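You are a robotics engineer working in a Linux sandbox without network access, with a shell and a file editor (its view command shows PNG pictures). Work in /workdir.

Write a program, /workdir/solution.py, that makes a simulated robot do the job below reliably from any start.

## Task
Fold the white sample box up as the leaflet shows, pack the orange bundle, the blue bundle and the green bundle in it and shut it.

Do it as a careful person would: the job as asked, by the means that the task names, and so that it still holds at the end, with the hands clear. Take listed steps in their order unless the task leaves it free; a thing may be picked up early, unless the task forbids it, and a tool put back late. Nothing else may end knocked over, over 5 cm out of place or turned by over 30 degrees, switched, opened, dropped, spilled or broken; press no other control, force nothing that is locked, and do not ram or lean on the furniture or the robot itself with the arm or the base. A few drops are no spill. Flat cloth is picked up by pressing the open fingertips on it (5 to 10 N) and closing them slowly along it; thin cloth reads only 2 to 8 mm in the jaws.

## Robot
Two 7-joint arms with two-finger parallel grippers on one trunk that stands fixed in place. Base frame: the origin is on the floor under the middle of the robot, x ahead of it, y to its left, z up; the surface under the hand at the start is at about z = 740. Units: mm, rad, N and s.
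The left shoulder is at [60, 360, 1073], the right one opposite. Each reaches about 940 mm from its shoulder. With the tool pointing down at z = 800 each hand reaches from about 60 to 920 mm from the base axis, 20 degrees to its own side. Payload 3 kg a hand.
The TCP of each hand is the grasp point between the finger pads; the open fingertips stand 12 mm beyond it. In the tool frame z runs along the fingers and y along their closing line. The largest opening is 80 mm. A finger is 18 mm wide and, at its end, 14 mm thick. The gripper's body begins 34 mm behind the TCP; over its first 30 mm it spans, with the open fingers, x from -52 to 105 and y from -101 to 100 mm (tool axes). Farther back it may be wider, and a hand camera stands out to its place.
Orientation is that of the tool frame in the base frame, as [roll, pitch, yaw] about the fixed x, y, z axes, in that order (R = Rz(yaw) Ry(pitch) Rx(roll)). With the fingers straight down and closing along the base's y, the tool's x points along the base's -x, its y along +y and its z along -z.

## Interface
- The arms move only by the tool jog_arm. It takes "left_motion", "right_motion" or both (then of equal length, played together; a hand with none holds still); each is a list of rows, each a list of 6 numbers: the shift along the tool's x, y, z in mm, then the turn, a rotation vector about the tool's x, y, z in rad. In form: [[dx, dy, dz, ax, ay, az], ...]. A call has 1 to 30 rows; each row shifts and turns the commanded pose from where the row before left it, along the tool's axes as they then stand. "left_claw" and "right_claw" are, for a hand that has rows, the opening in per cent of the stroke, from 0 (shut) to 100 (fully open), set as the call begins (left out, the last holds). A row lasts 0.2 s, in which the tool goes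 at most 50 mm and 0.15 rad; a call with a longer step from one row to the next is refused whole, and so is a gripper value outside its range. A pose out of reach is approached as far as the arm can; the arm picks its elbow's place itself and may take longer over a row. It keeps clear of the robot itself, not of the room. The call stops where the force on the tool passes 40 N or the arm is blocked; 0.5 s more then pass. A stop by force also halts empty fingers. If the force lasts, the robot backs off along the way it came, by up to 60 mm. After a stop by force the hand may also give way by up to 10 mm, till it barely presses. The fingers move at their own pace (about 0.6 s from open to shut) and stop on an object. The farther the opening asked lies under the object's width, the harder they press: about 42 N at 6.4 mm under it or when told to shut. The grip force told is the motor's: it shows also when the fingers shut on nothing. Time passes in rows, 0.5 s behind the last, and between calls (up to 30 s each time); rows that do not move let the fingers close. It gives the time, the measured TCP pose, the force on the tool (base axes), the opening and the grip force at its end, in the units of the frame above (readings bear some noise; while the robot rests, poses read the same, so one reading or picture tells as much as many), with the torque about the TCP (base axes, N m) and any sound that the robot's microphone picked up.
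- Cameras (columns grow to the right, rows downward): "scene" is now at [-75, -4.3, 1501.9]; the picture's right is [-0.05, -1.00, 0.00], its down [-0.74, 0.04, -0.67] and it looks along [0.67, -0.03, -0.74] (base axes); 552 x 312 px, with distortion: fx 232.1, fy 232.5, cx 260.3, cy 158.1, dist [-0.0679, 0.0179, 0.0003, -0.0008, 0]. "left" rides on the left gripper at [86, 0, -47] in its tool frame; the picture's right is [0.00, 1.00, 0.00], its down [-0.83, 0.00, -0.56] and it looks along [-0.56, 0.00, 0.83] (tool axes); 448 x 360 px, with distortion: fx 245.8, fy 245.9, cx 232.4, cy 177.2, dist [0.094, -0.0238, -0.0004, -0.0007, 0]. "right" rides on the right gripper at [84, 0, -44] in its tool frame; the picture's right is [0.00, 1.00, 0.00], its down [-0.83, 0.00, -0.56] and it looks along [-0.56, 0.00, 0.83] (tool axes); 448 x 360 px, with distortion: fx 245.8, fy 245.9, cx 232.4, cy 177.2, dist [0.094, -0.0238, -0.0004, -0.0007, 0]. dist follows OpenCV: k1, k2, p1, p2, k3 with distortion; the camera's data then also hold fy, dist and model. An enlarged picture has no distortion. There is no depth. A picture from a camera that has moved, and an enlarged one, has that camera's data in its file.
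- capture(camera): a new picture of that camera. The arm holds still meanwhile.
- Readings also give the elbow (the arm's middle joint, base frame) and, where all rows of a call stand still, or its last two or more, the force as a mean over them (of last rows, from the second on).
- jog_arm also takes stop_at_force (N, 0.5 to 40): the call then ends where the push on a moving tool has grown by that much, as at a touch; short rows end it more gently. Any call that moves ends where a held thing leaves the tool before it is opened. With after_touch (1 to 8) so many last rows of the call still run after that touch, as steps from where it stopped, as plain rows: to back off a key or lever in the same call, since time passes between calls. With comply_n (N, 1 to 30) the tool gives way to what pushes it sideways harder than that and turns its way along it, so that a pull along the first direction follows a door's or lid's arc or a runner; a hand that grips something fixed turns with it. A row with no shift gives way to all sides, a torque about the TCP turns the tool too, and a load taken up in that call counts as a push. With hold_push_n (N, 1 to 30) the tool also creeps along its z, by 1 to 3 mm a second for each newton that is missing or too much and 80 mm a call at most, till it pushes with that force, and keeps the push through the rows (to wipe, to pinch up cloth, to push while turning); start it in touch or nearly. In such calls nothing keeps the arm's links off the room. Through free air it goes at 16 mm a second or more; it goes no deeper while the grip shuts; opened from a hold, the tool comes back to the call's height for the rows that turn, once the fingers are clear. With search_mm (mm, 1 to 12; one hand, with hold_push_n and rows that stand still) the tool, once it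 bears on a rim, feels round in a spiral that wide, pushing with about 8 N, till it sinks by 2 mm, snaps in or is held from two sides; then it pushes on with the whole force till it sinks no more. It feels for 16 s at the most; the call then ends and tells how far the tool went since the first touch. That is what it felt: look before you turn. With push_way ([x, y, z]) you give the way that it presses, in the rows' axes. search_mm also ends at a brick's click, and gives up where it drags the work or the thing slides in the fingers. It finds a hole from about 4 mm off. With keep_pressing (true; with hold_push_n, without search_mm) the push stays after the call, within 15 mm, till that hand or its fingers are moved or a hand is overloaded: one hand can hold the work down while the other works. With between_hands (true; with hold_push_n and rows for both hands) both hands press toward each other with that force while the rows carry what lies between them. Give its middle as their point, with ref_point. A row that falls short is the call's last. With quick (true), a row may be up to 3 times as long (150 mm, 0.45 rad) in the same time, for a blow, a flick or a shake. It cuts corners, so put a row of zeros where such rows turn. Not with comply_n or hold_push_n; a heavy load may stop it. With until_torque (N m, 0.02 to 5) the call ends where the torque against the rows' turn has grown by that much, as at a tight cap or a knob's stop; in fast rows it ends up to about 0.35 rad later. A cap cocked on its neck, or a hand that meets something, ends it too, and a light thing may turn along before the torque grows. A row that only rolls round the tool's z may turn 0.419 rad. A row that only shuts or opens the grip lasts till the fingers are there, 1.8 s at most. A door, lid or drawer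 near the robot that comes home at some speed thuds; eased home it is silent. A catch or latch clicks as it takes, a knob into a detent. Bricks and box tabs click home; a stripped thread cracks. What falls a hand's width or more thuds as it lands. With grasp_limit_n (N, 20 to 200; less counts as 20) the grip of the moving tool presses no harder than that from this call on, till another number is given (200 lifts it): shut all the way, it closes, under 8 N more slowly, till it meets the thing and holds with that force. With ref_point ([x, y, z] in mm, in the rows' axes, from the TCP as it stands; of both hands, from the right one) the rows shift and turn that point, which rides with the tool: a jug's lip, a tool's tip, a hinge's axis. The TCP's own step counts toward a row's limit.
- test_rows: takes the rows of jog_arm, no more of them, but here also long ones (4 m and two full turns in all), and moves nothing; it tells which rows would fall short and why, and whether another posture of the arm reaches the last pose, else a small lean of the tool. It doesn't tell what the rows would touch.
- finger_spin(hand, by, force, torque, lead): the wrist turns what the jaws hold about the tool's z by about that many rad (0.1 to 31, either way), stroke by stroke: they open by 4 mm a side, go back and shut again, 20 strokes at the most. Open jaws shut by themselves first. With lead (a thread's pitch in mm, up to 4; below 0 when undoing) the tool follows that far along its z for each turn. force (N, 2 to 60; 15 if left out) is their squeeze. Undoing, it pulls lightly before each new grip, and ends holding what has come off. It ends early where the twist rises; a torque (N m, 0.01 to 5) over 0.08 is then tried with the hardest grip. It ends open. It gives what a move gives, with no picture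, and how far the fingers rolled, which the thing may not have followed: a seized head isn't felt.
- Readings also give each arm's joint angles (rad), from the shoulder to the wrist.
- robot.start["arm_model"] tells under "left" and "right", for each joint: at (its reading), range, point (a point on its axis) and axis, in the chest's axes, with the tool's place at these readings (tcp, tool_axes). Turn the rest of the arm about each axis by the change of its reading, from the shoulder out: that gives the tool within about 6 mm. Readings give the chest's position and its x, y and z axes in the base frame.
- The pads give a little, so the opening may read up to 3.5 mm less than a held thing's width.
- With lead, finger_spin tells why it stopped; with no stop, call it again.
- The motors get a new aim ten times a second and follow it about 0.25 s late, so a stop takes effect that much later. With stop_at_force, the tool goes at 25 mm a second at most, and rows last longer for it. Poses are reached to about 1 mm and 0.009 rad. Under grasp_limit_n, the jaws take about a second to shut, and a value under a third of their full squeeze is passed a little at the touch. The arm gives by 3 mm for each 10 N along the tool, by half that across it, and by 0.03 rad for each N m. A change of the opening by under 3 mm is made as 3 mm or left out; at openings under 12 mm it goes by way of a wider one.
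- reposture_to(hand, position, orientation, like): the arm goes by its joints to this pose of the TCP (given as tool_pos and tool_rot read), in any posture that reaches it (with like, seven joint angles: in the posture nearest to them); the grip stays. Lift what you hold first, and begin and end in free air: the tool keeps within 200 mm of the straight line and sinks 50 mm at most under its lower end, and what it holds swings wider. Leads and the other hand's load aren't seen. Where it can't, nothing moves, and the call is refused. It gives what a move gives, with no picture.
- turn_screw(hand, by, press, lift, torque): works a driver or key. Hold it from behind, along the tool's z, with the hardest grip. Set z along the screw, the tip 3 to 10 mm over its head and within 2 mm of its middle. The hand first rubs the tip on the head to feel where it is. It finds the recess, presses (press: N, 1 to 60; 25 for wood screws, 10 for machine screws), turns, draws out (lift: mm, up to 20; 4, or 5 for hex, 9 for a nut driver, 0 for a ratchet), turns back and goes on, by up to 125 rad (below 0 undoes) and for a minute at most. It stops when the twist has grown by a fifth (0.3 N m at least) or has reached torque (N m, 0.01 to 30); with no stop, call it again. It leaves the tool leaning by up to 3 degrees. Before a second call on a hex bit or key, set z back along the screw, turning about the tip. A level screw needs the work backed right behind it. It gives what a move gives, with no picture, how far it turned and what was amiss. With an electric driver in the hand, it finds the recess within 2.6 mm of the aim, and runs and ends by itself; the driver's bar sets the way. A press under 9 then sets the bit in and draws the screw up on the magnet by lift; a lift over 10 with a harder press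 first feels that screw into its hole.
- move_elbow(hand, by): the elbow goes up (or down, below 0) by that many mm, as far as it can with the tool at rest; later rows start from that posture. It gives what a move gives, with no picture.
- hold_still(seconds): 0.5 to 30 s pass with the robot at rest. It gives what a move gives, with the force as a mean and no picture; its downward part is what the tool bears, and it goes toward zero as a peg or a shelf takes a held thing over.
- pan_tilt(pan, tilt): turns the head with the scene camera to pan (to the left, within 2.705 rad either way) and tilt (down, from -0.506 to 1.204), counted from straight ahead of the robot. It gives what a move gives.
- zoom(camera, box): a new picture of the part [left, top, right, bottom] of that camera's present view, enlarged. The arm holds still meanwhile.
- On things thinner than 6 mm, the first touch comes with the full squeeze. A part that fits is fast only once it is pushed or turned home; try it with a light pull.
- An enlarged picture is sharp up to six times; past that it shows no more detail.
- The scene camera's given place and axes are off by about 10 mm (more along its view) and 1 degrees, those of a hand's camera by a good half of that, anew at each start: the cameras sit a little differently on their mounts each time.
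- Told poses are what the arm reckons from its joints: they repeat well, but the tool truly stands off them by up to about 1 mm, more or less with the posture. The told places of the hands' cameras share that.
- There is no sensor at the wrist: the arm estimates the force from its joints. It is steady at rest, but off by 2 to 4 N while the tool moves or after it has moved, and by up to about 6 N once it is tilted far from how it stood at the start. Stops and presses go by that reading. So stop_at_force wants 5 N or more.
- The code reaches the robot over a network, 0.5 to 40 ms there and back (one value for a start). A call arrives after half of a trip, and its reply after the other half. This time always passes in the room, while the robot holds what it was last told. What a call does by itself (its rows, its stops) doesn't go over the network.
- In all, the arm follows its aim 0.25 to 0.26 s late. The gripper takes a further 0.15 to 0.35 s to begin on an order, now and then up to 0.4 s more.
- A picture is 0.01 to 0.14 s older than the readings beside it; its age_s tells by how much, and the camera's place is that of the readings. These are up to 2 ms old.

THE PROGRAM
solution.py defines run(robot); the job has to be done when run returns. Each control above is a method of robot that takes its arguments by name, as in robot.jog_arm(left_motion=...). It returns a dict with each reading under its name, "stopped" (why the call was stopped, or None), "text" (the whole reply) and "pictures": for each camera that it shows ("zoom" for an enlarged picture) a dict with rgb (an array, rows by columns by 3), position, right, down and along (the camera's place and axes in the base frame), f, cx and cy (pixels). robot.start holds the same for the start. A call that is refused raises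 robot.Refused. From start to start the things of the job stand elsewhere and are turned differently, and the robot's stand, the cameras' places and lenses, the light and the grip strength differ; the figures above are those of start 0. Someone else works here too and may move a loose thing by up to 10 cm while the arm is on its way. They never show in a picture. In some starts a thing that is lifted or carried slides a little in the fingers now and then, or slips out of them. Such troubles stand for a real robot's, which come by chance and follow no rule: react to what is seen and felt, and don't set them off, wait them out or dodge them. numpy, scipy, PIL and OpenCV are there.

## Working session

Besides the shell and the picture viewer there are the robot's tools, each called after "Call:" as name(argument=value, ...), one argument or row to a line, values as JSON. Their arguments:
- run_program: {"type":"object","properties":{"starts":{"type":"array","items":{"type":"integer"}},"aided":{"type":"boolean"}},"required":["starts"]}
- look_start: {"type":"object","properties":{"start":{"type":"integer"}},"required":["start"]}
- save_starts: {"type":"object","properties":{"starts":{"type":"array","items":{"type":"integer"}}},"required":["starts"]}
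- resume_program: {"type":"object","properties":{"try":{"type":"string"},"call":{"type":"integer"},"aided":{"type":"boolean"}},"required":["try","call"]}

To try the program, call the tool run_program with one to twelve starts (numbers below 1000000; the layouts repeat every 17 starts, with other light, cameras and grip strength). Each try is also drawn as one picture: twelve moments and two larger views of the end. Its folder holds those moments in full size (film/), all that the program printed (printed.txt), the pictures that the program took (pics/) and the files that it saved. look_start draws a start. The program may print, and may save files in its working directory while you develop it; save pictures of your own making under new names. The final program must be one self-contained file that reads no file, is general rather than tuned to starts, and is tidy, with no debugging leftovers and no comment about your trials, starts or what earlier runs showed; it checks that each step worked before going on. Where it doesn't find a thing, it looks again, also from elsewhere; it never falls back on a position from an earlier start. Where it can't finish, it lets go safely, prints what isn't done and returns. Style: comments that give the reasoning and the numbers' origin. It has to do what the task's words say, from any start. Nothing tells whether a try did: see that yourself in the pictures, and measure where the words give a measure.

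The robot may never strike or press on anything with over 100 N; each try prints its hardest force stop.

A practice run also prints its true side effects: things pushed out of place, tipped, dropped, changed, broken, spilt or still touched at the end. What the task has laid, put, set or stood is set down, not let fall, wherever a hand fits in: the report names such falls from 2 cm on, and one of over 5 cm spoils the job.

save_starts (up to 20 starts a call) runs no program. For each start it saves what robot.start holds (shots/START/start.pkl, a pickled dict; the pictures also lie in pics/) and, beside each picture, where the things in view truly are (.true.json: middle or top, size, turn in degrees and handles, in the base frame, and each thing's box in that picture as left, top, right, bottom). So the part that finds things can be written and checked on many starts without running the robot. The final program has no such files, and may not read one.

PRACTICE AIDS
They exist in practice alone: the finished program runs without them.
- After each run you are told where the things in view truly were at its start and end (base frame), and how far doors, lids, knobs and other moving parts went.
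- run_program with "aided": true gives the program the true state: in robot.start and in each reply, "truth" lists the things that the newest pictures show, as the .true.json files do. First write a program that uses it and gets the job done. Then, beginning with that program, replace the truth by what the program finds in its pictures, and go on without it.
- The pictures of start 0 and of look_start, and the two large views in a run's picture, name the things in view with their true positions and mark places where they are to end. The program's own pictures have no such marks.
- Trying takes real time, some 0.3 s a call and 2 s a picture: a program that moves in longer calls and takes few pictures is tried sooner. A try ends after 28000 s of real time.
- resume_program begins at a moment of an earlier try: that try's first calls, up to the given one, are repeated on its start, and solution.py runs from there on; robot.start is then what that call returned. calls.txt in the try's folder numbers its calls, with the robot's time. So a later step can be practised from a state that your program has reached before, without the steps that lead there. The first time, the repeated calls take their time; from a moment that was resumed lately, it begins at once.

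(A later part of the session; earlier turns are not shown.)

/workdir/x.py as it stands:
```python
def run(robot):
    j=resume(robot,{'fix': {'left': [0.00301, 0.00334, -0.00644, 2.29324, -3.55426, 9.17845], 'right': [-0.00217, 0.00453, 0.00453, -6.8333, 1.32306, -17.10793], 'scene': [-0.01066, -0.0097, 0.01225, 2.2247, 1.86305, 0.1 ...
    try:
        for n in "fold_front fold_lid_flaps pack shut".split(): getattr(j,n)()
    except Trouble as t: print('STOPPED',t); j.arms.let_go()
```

```bash
cd /workdir && wc -l src/*.py && ls
```

```text
   65 src/dev.py
   90 src/p1.py
  371 src/p2.py
  202 src/p3.py
  683 src/p4.py
 1411 total
boxmodel.py
chk.py
exp.py
exp_scoop.py
fake.py
last.sh
lg.sh
lib0.py
mk.sh
mont.py
off.py
ortho.py
pics
rs.sh
runs
shots
solution.py
src
st.py
st2.py
st3.py
st_old.py
start0
sw.py
sw2.py
sw3.py
t.py
t1.py
t2.py
t3.py
t4.py
v
vt.py
x.py
```

```bash
cd /workdir && cat src/p1.py src/p2.py
```

```text
"""Fold the white sample box, pack the three bundles in it and shut it.

Lengths are in mm, angles in degrees.  The box frame has its origin on the table under the
middle of the box's floor, with u toward the lid, v to the left of that and z up.  A hand is
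named by the sign of its side: +1 is the left one, -1 the right one.
"""
import contextlib
import itertools
import re

import cv2
import numpy as np
from scipy.optimize import least_squares
from scipy.spatial.transform import Rotation

X, Y, Z = np.eye(3)
TABLE = 740.0


class Trouble(Exception):
    """A step did not go as it should."""


def vec(*parts):
    return np.array(parts, float)


def sin(angle):
    return np.sin(np.radians(angle))


def cos(angle):
    return np.cos(np.radians(angle))


def heading(angle):
    return vec(cos(angle), sin(angle))


def turn(axis, angle):
    return Rotation.from_rotvec(np.radians(angle) * np.asarray(axis, float)).as_matrix()


def wrap(angle, period=360):
    return (angle + period / 2) % period - period / 2


def place(pose, points):
    """Points given in the frame of a thing that lies at (x, y, yaw), in the base frame."""
    return np.asarray(points, float) @ turn(Z, pose[2]).T + vec(pose[0], pose[1], TABLE)


# ---------------------------------------------------------------- the box and the bundles

# The die-cut as measured on rectified pictures of the flat blank.  The card is 3 mm thick
# and folds about its middle layer.
HALF = 1.5
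FLOOR_U, FLOOR_V = 61.4, 126.3
WALL = 53.1
EAR_U, SIDE_V, WING_V = 58.5, 179.5, 166.8
LID_U, LID_V, TUCK_U, END_U = 114.5, 122.3, 227.5, 272.7
MIDDLE = vec(50, 0, 0)
BUNDLE = vec(222, 44, 16)


def both_sides(outline):
    return outline + [(u, -v) for u, v in outline[::-1]]


# Name: (parent, a point of the crease, its axis such that a positive angle folds up, outline).
PANELS = {
    "floor": (None, None, None, both_sides([(-FLOOR_U, FLOOR_V), (FLOOR_U, FLOOR_V)])),
    "front wall": ("floor", (-FLOOR_U, 0), Y, both_sides([(-114.3, 127.5), (-FLOOR_U, 127.5)])),
    "wall top": ("front wall", (-114.3, 0), Y, both_sides([(-121.3, 123.6), (-114.3, 123.6)])),
    "inner wall": ("wall top", (-121.3, 0), Y, both_sides(
        [(-172.4, 52.5), (-175.4, 54), (-175.4, 85.5), (-172.4, 87), (-172.4, 120.8),
         (-121.3, 123.6)])),
    "back wall": ("floor", (FLOOR_U, 0), -Y, both_sides([(FLOOR_U, FLOOR_V), (LID_U, FLOOR_V)])),
    "lid": ("back wall", (LID_U, 0), -Y, both_sides([(LID_U, LID_V), (TUCK_U, LID_V)])),
    "tuck": ("lid", (TUCK_U, 0), -Y, both_sides([(TUCK_U, 117.5), (END_U, 105.7)])),
}
for _s in (1, -1):
    PANELS["side", _s] = ("floor", (0, _s * FLOOR_V), _s * X, [
        (u, _s * v) for u, v in ((-EAR_U, FLOOR_V), (EAR_U, FLOOR_V), (EAR_U, SIDE_V), (-EAR_U, SIDE_V))])
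    PANELS["wing", _s] = ("lid", (0, _s * LID_V), _s * X, [
        (u, _s * v) for u, v in ((121, LID_V), (221.7, LID_V), (203.5, WING_V), (170.5, WING_V),
                                 (151.5, 157.2), (137.5, 148), (127.5, 138.5), (122.3, 130))])
    for _e in (1, -1):
        PANELS["ear", _s, _e] = (("side", _s), (_e * EAR_U, 0), -_e * Y, [
            (_e * u, _s * v) for u, v in ((EAR_U, 129), (118.3, 129), (118.3, 167.5), (98.3, 177.5), (EAR_U, 177.5))])


def outline_edges(outline, spacing, z=0):
    """Edge samples along a closed outline, clear of its corners.

    A sample is three points: one on the edge, one 1 mm outward and one 1 mm along it.
    """
    corners = np.array([(*corner, z) for corner in outline], float)
    following = np.roll(corners, -1, 0)
    up = np.sign(np.cross(corners, following)[:, 2].sum()) * Z
    edges = []
    for a, b in zip(corners, following):
        length = np.linalg.norm(b - a)
        along = (b - a) / length
        for distance in np.linspace(0, length, int(length / spacing) + 2)[1:-1]:
            point = a + distance * along
            edges.append([point, point + np.cross(along, up), point + along])
    return np.array(edges)


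def flat_map():
    """For each square millimetre of the flat blank, the number of its panel (0 outside)."""
    labels = np.zeros((600, 600), np.uint8)
    for number, panel in enumerate(PANELS.values(), 1):
        cv2.fillPoly(labels, [np.int32(np.round(np.array(panel[3]) + 300))], number)
    return labels


FLAT_MAP = flat_map()
RIMS = {name: outline_edges(panel[3], 5) for name, panel in PANELS.items()}


def panel_at(points):
    u, v = np.clip(points[:, :2] + 300.5, 0, 599).astype(int).T
    return FLAT_MAP[v, u]


def panel_frames(folds):
    """For each panel, the (rotation, shift) from the flat blank to the folded box."""
    frames = {"floor": (np.eye(3), HALF * Z)}
    for name, (parent, point, axis, _) in PANELS.items():
        if parent:
            rotation, shift = frames[parent]
            fold, point = turn(axis, folds.get(name, 0)), vec(*point, 0)
            frames[name] = rotation @ fold, shift + rotation @ (point - fold @ point)
    return frames


def first_hit(frames, eye, points):
    """How far behind each point its sight line first meets card (below 0: in front of it)."""
    distance = np.linalg.norm(points - eye, axis=1)
    nearest = np.full(len(points), np.inf)
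    for number, name in enumerate(PANELS, 1):
        rotation, shift = frames[name]
        start, ways = (eye - shift) @ rotation, (points - eye) @ rotation / distance[:, None]
        slope = np.copysign(np.maximum(np.abs(ways[:, 2]), 1e-6), ways[:, 2])
        reach = (np.copysign(HALF, start[2]) - start[2]) / slope
        met = (panel_at(start + reach[:, None] * ways) == number) & (reach > 0)
        nearest[met] = np.minimum(nearest, reach)[met]
    return nearest - distance


def box_edges(folds, eye, names=PANELS):
    """The edges where white faces end against the table, as seen from the eye (box frame)."""
    frames = panel_frames(folds)
    edges = []
    for name in names:
        rotation, shift = frames[name]
        sight = (eye - shift) @ rotation - RIMS[name][:, 0]
        shows = np.abs(sight[:, 2]) > 0.15 * np.linalg.norm(sight, axis=1)
        face = RIMS[name] + (HALF * np.sign(sight[:, 2:]) * Z)[:, None]
        edges.append((face @ rotation.T + shift)[shows])
    edges = np.concatenate(edges)
    points, outward = edges[:, 0], edges[:, 1] - edges[:, 0]
    own, near, far = first_hit(frames, eye, np.vstack([points + d * outward for d in (-2, 2.5, 6)])).reshape(3, -1)
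    return edges[(own > -2) & np.isinf(near) & np.isinf(far)]


def box_cuts(folds, eye, names=PANELS):
    """The middle lines of the raised panels' cut edges that face the eye (box frame)."""
    frames = panel_frames(folds)
    cuts = []
    for name in names:
        rotation, shift = frames[name]
        rim = RIMS[name]
        outward, sight = rim[:, 1] - rim[:, 0], (eye - shift) @ rotation - rim[:, 0]
        shows = np.sum(sight * outward, 1) > 0.45 * np.linalg.norm(sight, axis=1)
        shows &= panel_at(rim[:, 0] + 1.5 * outward) == 0
        cuts.append((np.stack([rim[:, 0], rim[:, 0] + Z, rim[:, 2]], 1) @ rotation.T + shift)[shows])
    cuts = np.concatenate(cuts)
    return cuts[(cuts[:, 0, 2] > 10) & (first_hit(frames, eye, cuts[:, 0]) > -5)]


# ---------------------------------------------------------------- pictures

class View:
    """A picture and its camera.  fix corrects the camera's told place: a small turn (rad)
    and a shift, both in the camera's own axes."""

    def __init__(self, picture, fix=np.zeros(6)):
        self.rgb = np.asarray(picture["rgb"], np.float32)
        # The weakest of the three colours tells white card from wood, mat and print alike.
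        self.white = cv2.GaussianBlur(self.rgb.min(2), (0, 0), 0.6)
        self.brown = cv2.GaussianBlur(np.log((self.rgb[..., 0] + 15) / (self.rgb[..., 2] + 15)), (0, 0), 0.7)
        self.told_axes = np.array([picture["right"], picture["down"], picture["along"]], float)
        self.told_eye = np.array(picture["position"], float)
        self.focal = vec(picture["f"], picture.get("fy", picture["f"]))
        self.centre = vec(picture["cx"], picture["cy"])
        self.lens = np.array(picture.get("dist", np.zeros(5)), float)
        self.correct(fix)

    def correct(self, fix):
        self.axes = Rotation.from_rotvec(fix[:3]).as_matrix() @ self.told_axes
        self.eye = self.told_eye + fix[3:] @ self.told_axes

    def eye_in(self, pose):
        return (self.eye - vec(pose[0], pose[1], TABLE)) @ turn(Z, pose[2])

    def project(self, points):
        ray = (points - self.eye) @ self.axes.T
        depth = np.maximum(ray[..., 2], 1)
        x, y = np.clip(ray[..., 0] / depth, -1.6, 1.6), np.clip(ray[..., 1] / depth, -1.6, 1.6)
        k1, k2, p1, p2, k3 = self.lens
        r2 = x * x + y * y
        radial = 1 + r2 * (k1 + r2 * (k2 + r2 * k3))
        bent = np.stack([x * radial + 2 * p1 * x * y + p2 * (r2 + 2 * x * x),
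                         y * radial + 2 * p2 * x * y + p1 * (r2 + 2 * y * y)], -1)
        return bent * self.focal + self.centre

    def shows(self, pixels):
        return np.all((pixels >= 1) & (pixels <= vec(*self.white.shape[::-1]) - 2), -1)

    def sample(self, image, pixels):
        pixels = pixels.astype(np.float32)
        return cv2.remap(image, pixels[..., 0], pixels[..., 1], cv2.INTER_LINEAR,
                         borderMode=cv2.BORDER_REPLICATE)

    def from_above(self, image, xs, ys, z=0):
        """The image laid flat on a level plane, rows along x and columns along y."""
        pixels = self.project(np.stack(np.broadcast_arrays(xs[:, None], ys, TABLE + z), -1))
        return self.sample(image, pixels), self.shows(pixels)

    def peaks(self, edges, window, image, spread, response):
        """Where, within window px across each edge, the response to the image's profile is
        greatest.  Gives the pixels found, the edges' normals in the picture and the responses."""
        pixels, normals = edge_normals(self.project(edges))
        offsets = np.arange(-window - 0.5, window + 0.6, 0.5)
        along = (normals[:, ::-1] * [-1, 1])[:, None]

        def profile(shift):
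            lines = pixels[:, None] + (offsets + shift)[:, None] * normals[:, None]
            return np.mean([self.sample(image, lines + d * along) for d in range(-spread, spread + 1)], 0)

        if not len(edges):
            return pixels, normals, np.zeros(0)
        strength, height = response(profile)
        rows, best = np.arange(len(edges)), strength[:, 1:-1].argmax(1) + 1
        before, peak, after = (strength[rows, best + k] for k in (-1, 0, 1))
        fine = np.clip((after - before) / np.maximum(4 * peak - 2 * before - 2 * after, 1e-4), -1, 1)
        found = pixels + (offsets[best] + 0.5 * fine)[:, None] * normals
        return found, normals, height[rows, best] * self.shows(found)

    def steps(self, edges, window, image=None):
        """Drops from bright to dark.  A true edge loses 45 % of its brightness within 2 px,
        which counts as 1; grain and creases lose a tenth."""
        def response(profile):
            inside, outside = profile(-1), profile(1)
            return inside - outside, (inside - outside) / (inside + 10) / 0.45

        return self.peaks(edges, window, self.white if image is None else image, 1, response)

    def ridges(self, cuts, window):
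        """Brown lines.  A cut edge is a sixth browner than what lies beside it, which counts as 1."""
        def response(profile):
            middle, flanks = profile(0), np.array([profile(-3), profile(3)])
            return middle - flanks.mean(0), (middle - flanks.max(0)) * 6

        # Averaged over a whole wave of the corrugation.
        return self.peaks(cuts, window, self.brown, 3, response)


def edge_normals(edges):
    """Points and outward unit normals of edge samples that were brought into a plane."""
    along = edges[:, 2, :2] - edges[:, 0, :2]
    normals = along[:, ::-1] * [1, -1] / (np.linalg.norm(along, axis=1)[:, None] + 1e-9)
    return edges[:, 0, :2], normals * np.sign(np.sum(normals * (edges[:, 1] - edges[:, 0])[:, :2], 1))[:, None]


# From this response on, a step or a ridge is taken as seen.
CLEAR = 0.35


def search(view, image, edges, centre, reach, yaws, step=4):
    """The poses near centre at which the edges best meet drops in the image, best first."""
    span, margin = int(reach / step), int(np.abs(edges).max() * 2 / step) + 2
    grid = step * np.arange(-span - margin, span + margin + 1)
    top, shown = view.from_above(cv2.GaussianBlur(image, (0, 0), 0.7), centre[0] + grid, centre[1] + grid)
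    slope_x, slope_y = np.gradient(cv2.GaussianBlur(np.log(top + 15), (0, 0), 1.1))
    # Clipping makes the score count edges met instead of favouring a few harsh ones.
    drops = [np.clip(-slope_x * cos(a) - slope_y * sin(a), -0.05, 0.1) * shown for a in np.arange(0, 360, 15)]
    results = []
    for yaw in yaws:
        rays = place((*centre[:2], yaw), edges) - view.eye
        points, normals = edge_normals(view.eye + rays * (TABLE - view.eye[2]) / rays[..., 2:])
        cells = np.clip(np.round((points - centre[:2]) / step).astype(int) + margin, 0, 2 * margin)
        ways = np.round(np.degrees(np.arctan2(normals[:, 1], normals[:, 0])) / 15).astype(int) % 24
        score = sum(drops[way][i:i + 2 * span + 1, j:j + 2 * span + 1] for (i, j), way in zip(cells, ways))
        i, j = np.unravel_index(score.argmax(), score.shape)
        results.append((score[i, j], vec(centre[0] + step * (i - span), centre[1] + step * (j - span), yaw)))
    return [pose for _, pose in sorted(results, key=lambda result: -result[0])]


def fit_pose(view, edges, pose, windows=(5, 3, 2, 2), image=None, cuts=np.zeros((0, 3, 3))):
    """Refine a pose on the picture; also gives the share of edges and cuts that agree."""
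    start, points = np.array(pose, float), np.concatenate([edges[:, 0], cuts[:, 0]])
    for window in windows:
        found, normals, height = map(np.concatenate, zip(view.steps(place(pose, edges), window, image),
                                                         view.ridges(place(pose, cuts), window)))
        # Shaded faces give weak steps that are easily mistaken, so strong ones count more.
        weights = (height > CLEAR) * np.clip(height, 0, 1) ** 1.5

        def misses(guess):
            return np.sum((view.project(place(guess, points)) - found) * normals, 1)

        def costs(guess):
            # The slight pull toward the start keeps what the picture doesn't show.
            return np.r_[weights * np.arctan(misses(guess) * 3 / window), 0.03 * (guess - start)]

        pose = least_squares(costs, pose).x
    return pose, np.mean((height > CLEAR) & (np.abs(misses(pose)) < 1.2))


def fit_box(view, folds, pose, windows=(5, 3, 2, 2), unsure=()):
    """Refine the box's pose on all its panels but the unsure ones."""
    eye, names = view.eye_in(pose), [name for name in PANELS if name not in unsure]
    return fit_pose(view, box_edges(folds, eye, names), pose, windows, cuts=box_cuts(folds, eye, names))


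def find_box(view, folds, centre, reach, yaws):
    """The box's pose near centre and the share of its outline that the picture confirms."""
    results = []
    for yaw_group in np.array_split(yaws, 1 + len(yaws) // 16):
        edges = box_edges(folds, view.eye_in((*centre[:2], yaw_group.mean())))
        pose = search(view, view.white, edges[::3], centre, reach, yaw_group)[0]
        results.append(fit_box(view, folds, pose))
    return max(results, key=lambda result: result[1])


def calibrate(shots, pose):
    """Find the flat blank's true pose and every camera's fix from (camera, view) pairs.

    The cameras are told wrong by some 10 mm, but the arms' own poses are good.  A hand
    camera's error turns with the hand while the blank stays, so pictures from several sides
    tell the two apart; the blank in turn is the target that sets the scene camera right.
    Also gives the share of edges that agree in the worst picture.
    """
    cameras = sorted({camera for camera, _ in shots})
    told_error = vec(0.015, 0.015, 0.015, 8, 8, 8)
    seen_at = [find_box(view, {}, pose, 60, pose[2] + np.arange(-4.0, 4.1, 2))[0] for _, view in shots]
    guess = np.r_[pose, np.zeros(7 * len(cameras))]

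    def misses(guess):
        for (camera, view), (points, found, normals) in zip(shots, matches):
            own = guess[3:].reshape(-1, 7)[cameras.index(camera)]
            view.correct(own[:6] * told_error)
            # The last number of a camera is how far, in px, white bleeds past its edge.
            yield np.sum((view.project(place(guess[:3], points)) - found) * normals, 1) + 0.3 * own[6]

    for window in (6, 4, 2, 2):
        matches, counts = [], []
        for (_, view), seen in zip(shots, seen_at):
            edges = box_edges({}, view.eye_in(seen))
            found, normals, height = view.steps(place(seen, edges), window)
            clear = height > CLEAR
            matches.append((edges[clear, 0], found[clear], normals[clear]))
            counts.append(max(50, view.shows(found).sum()))
        guess = least_squares(lambda guess: np.concatenate([*misses(guess), guess[3:]]), guess,
                              loss="soft_l1" if window == 6 else "cauchy", f_scale=window / 4).x
        agree = min(np.sum(np.abs(miss) < 1.2) / count for miss, count in zip(misses(guess), counts))
        seen_at = [guess[:3]] * len(shots)
    return guess[:3], dict(zip(cameras, guess[3:].reshape(-1, 7)[:, :6] * told_error)), agree


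def fit_folds(view, pose, folds, *choices):
    """Measure fold angles by trying them; a choice is (names, angles to try for all of them).

    Gives the folds that fit best and how clearly those panels' edges show there (0 to 1).
    """
    names = [name for group, _ in choices for name in group]
    results = []
    for angles in itertools.product(*(angles for _, angles in choices)):
        tried = {**folds, **{name: angle for (group, _), angle in zip(choices, angles) for name in group}}
        seen = np.r_[view.steps(place(pose, box_edges(tried, view.eye_in(pose), names)), 0)[2],
                     view.ridges(place(pose, box_cuts(tried, view.eye_in(pose), names)), 0)[2]]
        clearness = np.clip(seen, -0.3, 1).sum() / (len(seen) + 4)
        results.append((tried, clearness))
    return max(results, key=lambda result: result[1])


def rectangle(u0, u1, half_width):
    return both_sides([(u0, half_width), (u1, half_width)])


def inward(edges):
    """The same edges for a shape that is darker than what lies round it."""
    return np.stack([edges[:, 0], 2 * edges[:, 0] - edges[:, 1], edges[:, 2]], 1)


# The top of a bundle, measured on rectified pictures: white, with two coloured fields that
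# the paper band parts.
FIELDS = np.concatenate([outline_edges(rectangle(*ends, 18.8), 4, BUNDLE[2])
                         for ends in ((-91, -44.5), (-14.5, 103.5))])
BUNDLE_RIM = outline_edges(rectangle(-111, 111, 22), 4, BUNDLE[2])


def balanced(view, white):
    """The picture's three colours without the camera's cast; white is the card's colour."""
    return cv2.split(cv2.GaussianBlur(view.rgb, (0, 0), 0.7) * np.float32(white.mean() / white) + 8)


def colourfulness(view, colour, white):
    """An image that is bright where the picture has a bundle's colour."""
    red, green, blue = balanced(view, white)
    ratio = {"orange": np.minimum(red / green, green / blue),
             "blue": blue / np.maximum(red, green),
             "green": green / np.maximum(red, blue)}[colour]
    return 100 * np.clip(ratio, 1, 2) ** 2


def find_bundle(view, colour, white, centre, reach, yaws, height=0):
    """A bundle's pose with its underside at that height, and the share of edges that agree."""
    image = colourfulness(view, colour, white)
    fields, rim = FIELDS + height * Z, BUNDLE_RIM + height * Z
    results = []
    for pose in search(view, image, fields[::2], centre, reach, yaws, 3)[:4]:
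        pose, coloured = fit_pose(view, fields, pose, (4, 2), image)
        pose, bordered = fit_pose(view, np.concatenate([inward(fields), rim]), pose, (2, 1.5))
        results.append((pose, coloured * bordered))
    pose, share = max(results, key=lambda result: result[1])
    return pose, np.sqrt(share)


# The work mat is this deep, and the table's front edge lies this far before it.
MAT_DEPTH, MAT_MARGIN = 460, 32


def find_mat(view, white, centre):
    """The pose of the middle of the mat's front edge and its half width, or None.

    The mat is what lies round centre as far as the first strips of bare wood.
    """
    red, green, blue = balanced(view, white)
    orange = cv2.dilate(np.uint8(red > 1.55 * green), np.ones((5, 5), np.uint8))
    wood = np.float32((red > 1.1 * green) & (red > 1.4 * blue) & (orange == 0))
    outward = np.arange(100.0, 480, 2)

    def onset(pose, way, across):
        """Going out along way, how much wood begins at each distance."""
        points = outward[:, None, None] * way + across[:, None] * np.cross(Z, way)
        share = view.sample(wood, view.project(place(pose, points))).mean(1)
        return np.r_[0, 0, share[4:] - share[:-4], 0, 0]

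    fronts = {yaw: onset((*centre[:2], yaw), -X, np.arange(-300.0, 300, 5)) for yaw in np.arange(-15, 15.1, 0.5)}
    yaw = max(fronts, key=lambda yaw: fronts[yaw].max())
    front = place((*centre[:2], yaw), -outward[fronts[yaw].argmax()] * X)
    middle = (*place((*front[:2], yaw), MAT_DEPTH / 2 * X)[:2], yaw)
    sides = [onset(middle, way, np.arange(-200.0, 200, 5)) > 0.2 for way in (Y, -Y)]
    if fronts[yaw].max() < 0.2 or not all(side.any() for side in sides):
        return None
    left, right = (outward[side.argmax()] + 2 for side in sides)
    return vec(*place((*front[:2], yaw), (left - right) / 2 * Y)[:2], yaw), (left + right) / 2
```

```bash
cd /workdir && cat src/p3.py src/dev.py mk.sh rs.sh lg.sh
```

```text
# ---------------------------------------------------------------- the arms

NAME = {1: "left", -1: "right"}
# Fingers straight down and closing along y, with the hand's camera toward the robot.
DOWN = np.diag([-1.0, 1, -1])
# The fingertips stand this far beyond the TCP; a finger is this thick at its end.
TIP, FINGER = 12, 13.5
# Where a hand waits: out of the scene camera's sight of the mat.  The joints (the same for
# both, as the arms are mirrored) put the elbow outward, since the forearms meet otherwise.
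HOME, HOME_JOINTS = vec(500, 420, 1000), [-1.88, 0.88, 1.85, 2.44, -0.91, 1.22, -1.04]
# With the tool upright a hand gets 797 mm from the axis of its shoulder.
SHOULDER, REACH = vec(60, 360), 780


def across(hand, lean=0, tilt=0):
    """Tool axes with the jaws closing along x and the camera on the hand's own side.

    lean tips the hand back toward the robot, tilt out to its own side.
    """
    return turn(Y, -lean) @ turn(X, -hand * tilt) @ turn(Z, -90 * hand) @ DOWN


def on_finger(hand, ahead, up=0):
    """For a hand held across, the point ahead of the jaws' middle and up from the tips."""
    return vec(0, hand * ahead, TIP - up)


def shifted(pose, by):
    return pose[0] + by, pose[1]


def reaches(hand, points):
    return np.linalg.norm(points[..., :2] - SHOULDER * [1, hand], axis=-1) < REACH


def shortfall(reply):
    """What a reply says of poses that were missed by more than the arm gives anyway."""
    text = " ".join(f"{key}: {reply[key]}" for key in reply if "out of reach" in key)
    misses = re.findall(r"short by ([\d.]+) mm and ([\d.]+) rad", text)
    return "" if misses and all(float(mm) < 3 and float(rad) < 0.1 for mm, rad in misses) else text


class Arms:
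    """Moves the tools through poses, each a (position, axes) of the TCP in the base frame."""

    def __init__(self, robot):
        self.robot, self.reply, self.heard = robot, robot.start, ""
        self.aim = {hand: self.pose(hand) for hand in NAME}

    def call(self, control, **arguments):
        try:
            reply = getattr(self.robot, control)(**arguments)
        except self.robot.Refused as refusal:
            raise Trouble(f"{control} was refused: {refusal}") from refusal
        if "left_tool_pos" in reply:
            self.reply = reply
        self.heard += reply.get("heard") or ""
        return reply

    def reading(self, hand, what):
        return np.array(self.reply[f"{NAME[hand]}_{what}"], float)

    def pose(self, hand):
        return self.reading(hand, "tool_pos"), Rotation.from_euler("xyz", self.reading(hand, "tool_rot")).as_matrix()

    def lag(self, hand):
        """How far the tool is from its aim; the arm gives, so this also tells of a contact."""
        return self.pose(hand)[0] - self.aim[hand][0]

    def wait(self, seconds):
        self.call("hold_still", seconds=seconds)

    def move(self, paths, jaws=None, step=30, swing=8, still=0, carrying=False, **options):
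        """Take each hand through its list of poses, by at most step mm and swing degrees a row.

        jaws gives openings in mm, still adds rows at rest.  Tells whether a touch that was
        asked for ended the move; any other stop or a pose not reached is trouble.
        """
        rows = self.rows(paths, step, swing, still)
        claws = {f"{NAME[hand]}_claw": opening / 0.8 for hand, opening in (jaws or {}).items()}
        while rows:
            motions = {f"{NAME[hand]}_motion": [] for hand in paths}
            for row in rows[:30]:
                for hand, (position, axes) in row.items():
                    last_position, last_axes = self.aim[hand]
                    spin = Rotation.from_matrix(last_axes.T @ axes).as_rotvec()
                    motions[f"{NAME[hand]}_motion"].append(np.r_[(position - last_position) @ last_axes, spin].tolist())
                    self.aim[hand] = position, axes
            reply = self.call("jog_arm", **motions, **claws, **options)
            stop = reply["stopped"] or shortfall(reply)
            if not stop:
                rows, claws = rows[30:], {}
                continue
            self.aim.update({hand: self.pose(hand) for hand in paths})
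            if "held thing" in stop and not carrying:
                # Card that only lay between the jaws has come clear of them; go on.
                rest = rows[min(int(re.search(r"row (\d+)", stop)[1]), len(rows) - 1):]
                rows, claws = self.rows({hand: [row[hand] for row in rest] for hand in paths}, step, swing, 0), {}
            elif "stop_at_force" in options and "grown" in stop:
                return True
            else:
                raise Trouble(stop)
        return False

    def rows(self, paths, step, swing, still):
        """The poses between, one {hand: pose} a row; the hands pass their poses together."""
        rows, here = [], {hand: self.aim[hand] for hand in paths}
        for index in range(max(map(len, paths.values()))):
            goal = {hand: path[min(index, len(path) - 1)] for hand, path in paths.items()}
            shift = {hand: goal[hand][0] - here[hand][0] for hand in paths}
            spin = {hand: Rotation.from_matrix(here[hand][1].T @ goal[hand][1]).as_rotvec() for hand in paths}
            count = int(max(max(np.linalg.norm(shift[hand]) / step, np.degrees(np.linalg.norm(spin[hand])) / swing)
                            for hand in paths) - 1e-6) + 1
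            rows += [{hand: (here[hand][0] + share * shift[hand],
                             here[hand][1] @ Rotation.from_rotvec(share * spin[hand]).as_matrix()) for hand in paths}
                     for share in np.arange(1, count + 1) / count]
            here = goal
        return rows + [here] * still

    def fly(self, paths, jaws=None, **options):
        """A quick move through free air, put right if the robot's aim has drifted from ours."""
        self.move(paths, jaws, step=48, **options)
        adrift = [hand for hand in paths if np.linalg.norm(self.lag(hand)) > 2
                  or np.abs(self.pose(hand)[1] - self.aim[hand][1]).max() > 0.015]
        if adrift:
            self.aim.update({hand: self.pose(hand) for hand in adrift})
            self.move({hand: paths[hand][-1:] for hand in adrift}, **options)

    def grip(self, hand, opening, **options):
        """Work the jaws on the spot and give the opening that they come to."""
        self.move({hand: [self.aim[hand]]}, {hand: opening}, still=4, **options)
        return float(self.reading(hand, "opening"))

    def back_off(self, hand, by):
        """Leave a contact.  A press or a hold moves the robot's aim, so ours is taken anew."""
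        self.aim[hand] = self.pose(hand)
        self.move({hand: [shifted(self.aim[hand], by)]}, still=1)
        self.aim[hand] = self.pose(hand)

    def let_go(self):
        """From any state, free the fingers and draw them out the way they point."""
        for hand in NAME:
            self.aim[hand] = self.pose(hand)
            if self.aim[hand][0][2] < TABLE + 230:
                with contextlib.suppress(Trouble):
                    self.grip(hand, min(80, self.reading(hand, "opening") + 16), grasp_limit_n=200)
                    self.back_off(hand, -70 * self.aim[hand][1][:, 2])
                    self.back_off(hand, 60 * Z)

    def home(self):
        goals = {hand: (HOME * [1, hand, 1], across(hand)) for hand in NAME}
        with contextlib.suppress(Trouble):
            self.fly({hand: [goal] for hand, goal in goals.items()})
        for hand, (position, axes) in goals.items():
            if np.abs(self.reading(hand, "joint angles") - HOME_JOINTS).max() > 0.2:
                self.call("reposture_to", hand=NAME[hand], position=position.tolist(), like=HOME_JOINTS,
                          orientation=Rotation.from_matrix(axes).as_euler("xyz").tolist())
                self.aim[hand] = self.pose(hand)


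# ---------------------------------------------------------------- room on the table

# A patch is (u from, u to, v from, v to).  A claim is a pose with patches in its frame.
BUNDLE_POINTS = np.array([(u, v, 0) for u in np.linspace(-111, 111, 13) for v in (-22, 22)])
GRIP_POINTS = np.array([(u, v, 0) for u in (-12, 12) for v in (-42, 42)])
BUNDLE_PATCH, GRIP_PATCH = (-111, 111, -22, 22), (-12, 12, -42, 42)


def footprint(folds):
    """The patches that the box's panels cover."""
    patches = []
    for name, (rotation, shift) in panel_frames(folds).items():
        u, v, _ = (np.array([(*corner, 0) for corner in PANELS[name][3]]) @ rotation.T + shift).T
        patches.append((u.min(), u.max(), v.min(), v.max()))
    return patches


def finger_patch(side, u, edge):
    """What the shut fingers take up when they come down beside a flap's edge."""
    return (u - 11, u + 11, *sorted((side * edge, side * (edge + 6 + 2 * FINGER))))


def gap(points, claims):
    """The least distance from each set of points (the last axis but one) to the claims."""
    least = np.inf
    for pose, patches in claims:
        local = (points[..., :2] - pose[:2]) @ turn(Z, pose[2])[:2, :2]
        for u0, u1, v0, v1 in patches:
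            beyond = np.maximum(np.maximum(vec(u0, v0) - local, local - vec(u1, v1)), 0)
            least = np.minimum(least, np.hypot(beyond[..., 0], beyond[..., 1]).min(-1))
    return least


def slide_path(start, goal):
    """Box poses from start to goal: a shift, then a turn about its middle, where it needs least room."""
    angle = wrap(goal[2] - start[2])
    first, last = place(start, MIDDLE), place(goal, MIDDLE)
    stages = [(middle, start[2]) for middle in np.linspace(first, last, 4)]
    stages += [(last, start[2] + turned) for turned in np.linspace(0, angle, 2 + int(abs(angle) / 8))[1:]]
    return [vec(*(middle - turn(Z, yaw) @ MIDDLE)[:2], yaw) for middle, yaw in stages]


# ---- development trace (not part of the final program)
import sys, pickle, traceback
np.set_printoptions(precision=1,suppress=True,linewidth=200)
_lf=open('log.txt','w')
def LOG(*a): print(*a,file=_lf,flush=True)
def print(*a,_p=print,**k):
    _p(*a,**k)
    if 'file' not in k: LOG('PRINT',*a)
_SH={'right front ear':'RF','right back ear':'RB','left front ear':'LF','left back ear':'LB','right side':'RS','left side':'LS','front wall':'FW','wall top':'WT','inner wall':'IW','back wall':'BW','lid':'LID','lid flap':'TK','right lid wing':'RW','left lid wing':'LW'}
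_pk=open('states.pkl','wb'); _LIM=np.array([[-2.862,2.862],[-1.728,1.728],[-2.862,2.862],[0.105,3.037],[-2.862,2.862],[-0.576,3.124],[-3.648,2.077]])
_T={}; _N=[0]; _J=[None]; _BASE=0
def _where():
    st=[f for f in traceback.extract_stack()[:-2] if f.name not in('go','fly','move','call','grip','back_off','wait','attempt','run','<lambda>','action','done','_w','_call','<listcomp>','<module>') and 'solution' in f.filename]
    return '%s:%d'%(st[-1].name,st[-1].lineno) if st else '?'
def _call(self,control,_o=Arms.call,**kw):
    r=_o(self,control,**kw); _N[0]+=1; ch=[]
    for t in r.get('truth') or []:
        n=t['name']
        if n=='white sample box': k,v='box',(*map(int,t['centre'][:2]),int(t['yaw']+90),t['tilt'])
        elif n[17:] in _SH and 'now' in t: k,v=_SH[n[17:]],round(t['now'],1)
        elif n.endswith('bundle') and 'goal' not in n: k,v=n[:2],(*map(int,t['centre']),int(t['yaw']),t['tilt'])
        else: continue
        if k not in _T or (abs(_T[k]-v)>.45 if not isinstance(v,tuple) else _T[k]!=v): _T[k]=v; ch.append('%s=%s'%(k,str(v).replace(' ','')))
    if control in('capture','zoom'):
        j=_J[0]; pic=dict(list(r['pictures'].values())[0] if control=='capture' else r['pictures']['zoom']); pic['rgb']=np.array(pic['rgb'],np.uint8)
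        if j is not None and r.get('truth'): pickle.dump(dict(call=_N[0],pic=pic,T=dict(_T),where=[f.name for f in traceback.extract_stack() if 'solution' in f.filename],folds=dict(j.folds),box=j.box,fix=j.fix,white=j.white,bundles=dict(j.bundles),cam=kw['camera']),_pk); _pk.flush()
        if not ch: return r
    s=''
    for h in NAME:
        if NAME[h]+'_motion' in kw: s+=' %s F%s d%s o%.1f'%(NAME[h][0],self.reading(h,'wrist_force').round().astype(int),self.lag(h),self.reading(h,'opening'))
        q=self.reading(h,'joint angles'); m=np.minimum(q-_LIM[:,0],_LIM[:,1]-q)
        if NAME[h]+'_motion' in kw and m.min()<.15: s+=' LIM%d:%.2f'%(m.argmin()+1,m.min())
    LOG('#%d t%.0f %s%s'%(_N[0],self.reply['time_s'],_where(),s if control=='jog_arm' else ' '+control),*ch,*(['STOP',r['stopped'][:140]] if r.get('stopped') else []),*(['HEARD',r['heard']] if r.get('heard') else []),*['SHORT '+k[:5]+r[k] for k in r if 'out of reach' in k])
    return r
Arms.call=_call
def _trace(name,fmt):
    o=globals()[name]
    def _w(*a,**k):
        r=o(*a,**k); LOG('  SEE',_where(),name,fmt(r,a)); return r
    globals()[name]=_w
_trace('find_box',lambda r,a:'%s %.2f'%r)
_trace('calibrate',lambda r,a:'%s %.2f'%(r[0],r[2]))
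_trace('find_mat',lambda r,a:r)
_trace('find_bundle',lambda r,a:'%s %s %.2f'%(a[1],*r))
_trace('fit_folds',lambda r,a:'%s %.2f'%([(g[0],float(r[0][g[0]])) for g,_ in a[3:]],r[1]))
def _fp(*a,_o=fit_pose,**k):
    r=_o(*a,**k)
    if sys._getframe(1).f_code.co_name in('look_at_box','confirm_box'): LOG('  SEE',_where(),'box %s %.2f'%r,'true',_T.get('box'))
    return r
fit_pose=_fp
def _init(self,robot,_o=Eyes.__init__): _o(self,robot); _J[0]=self
Eyes.__init__=_init
def _mark(name):
    o=getattr(Job,name)
    def _w(self,*a,**k):
        LOG('STAGE',name,'call',_N[0],'STATE',repr({k:(v.round(2).tolist() if isinstance(v,np.ndarray) else {q:np.round(w,5).tolist() for q,w in v.items()} if isinstance(v,dict) else float(v) if isinstance(v,np.floating) else v) for k,v in vars(self).items() if k not in('arms','scene')}))
        return o(self,*a,**k)
    setattr(Job,name,_w)
for _n in('fold_sides','fold_ears','fold_front','fold_lid_flaps','pack','shut'): _mark(_n)
def resume(robot,state,call):
    j=Job(robot); _N[0]=call
    for k,v in state.items(): setattr(j,k,np.array(v) if k in('box','mat','white') else {q:np.array(w) if k!='folds' else w for q,w in v.items()} if isinstance(v,dict) else v)
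    j.scene=j.picture('scene'); return j
cd /workdir; cat src/p[1-4].py src/dev.py $1 > solution.py; python3 -m pyflakes solution.py 2>/dev/null | head; python3 -c "import ast;ast.parse(open('solution.py').read())"
# sh rs.sh run stage [more stages..] : build a resume program, print the call number
d=$(ls -d /workdir/runs/$1 /workdir/runs/$1_* 2>/dev/null | tail -1); shift
l=$(grep "^STAGE $1 " $d/log.txt | tail -1); n=$(echo "$l" | cut -d' ' -f4)
cat > x.py <<F
def run(robot):
    j=resume(robot,${l#*STATE },$n)
    try:
        for n in "$*".split(): getattr(j,n)()
    except Trouble as t: print('STOPPED',t); j.arms.let_go()
F
sh mk.sh x.py; echo $d $n
# sh lg.sh run [from-pattern] : compact log
d=$(ls -d /workdir/runs/$1 /workdir/runs/$1_* 2>/dev/null | tail -1)
sed -n "/${2:-.}/,\$p" $d/log.txt | grep -v "SEE.*find_bundle.* \(0\.[6-9]\|1\.\).*\|SEE.*box .*\(0\.[7-9][0-9]\|1\.00\)\( true.*\)\?$\| home:[0-9]* .*o[0-9.]*$" | sed 's/STATE.*//; s/  */ /g' | cut -c1-${3:-170}
```

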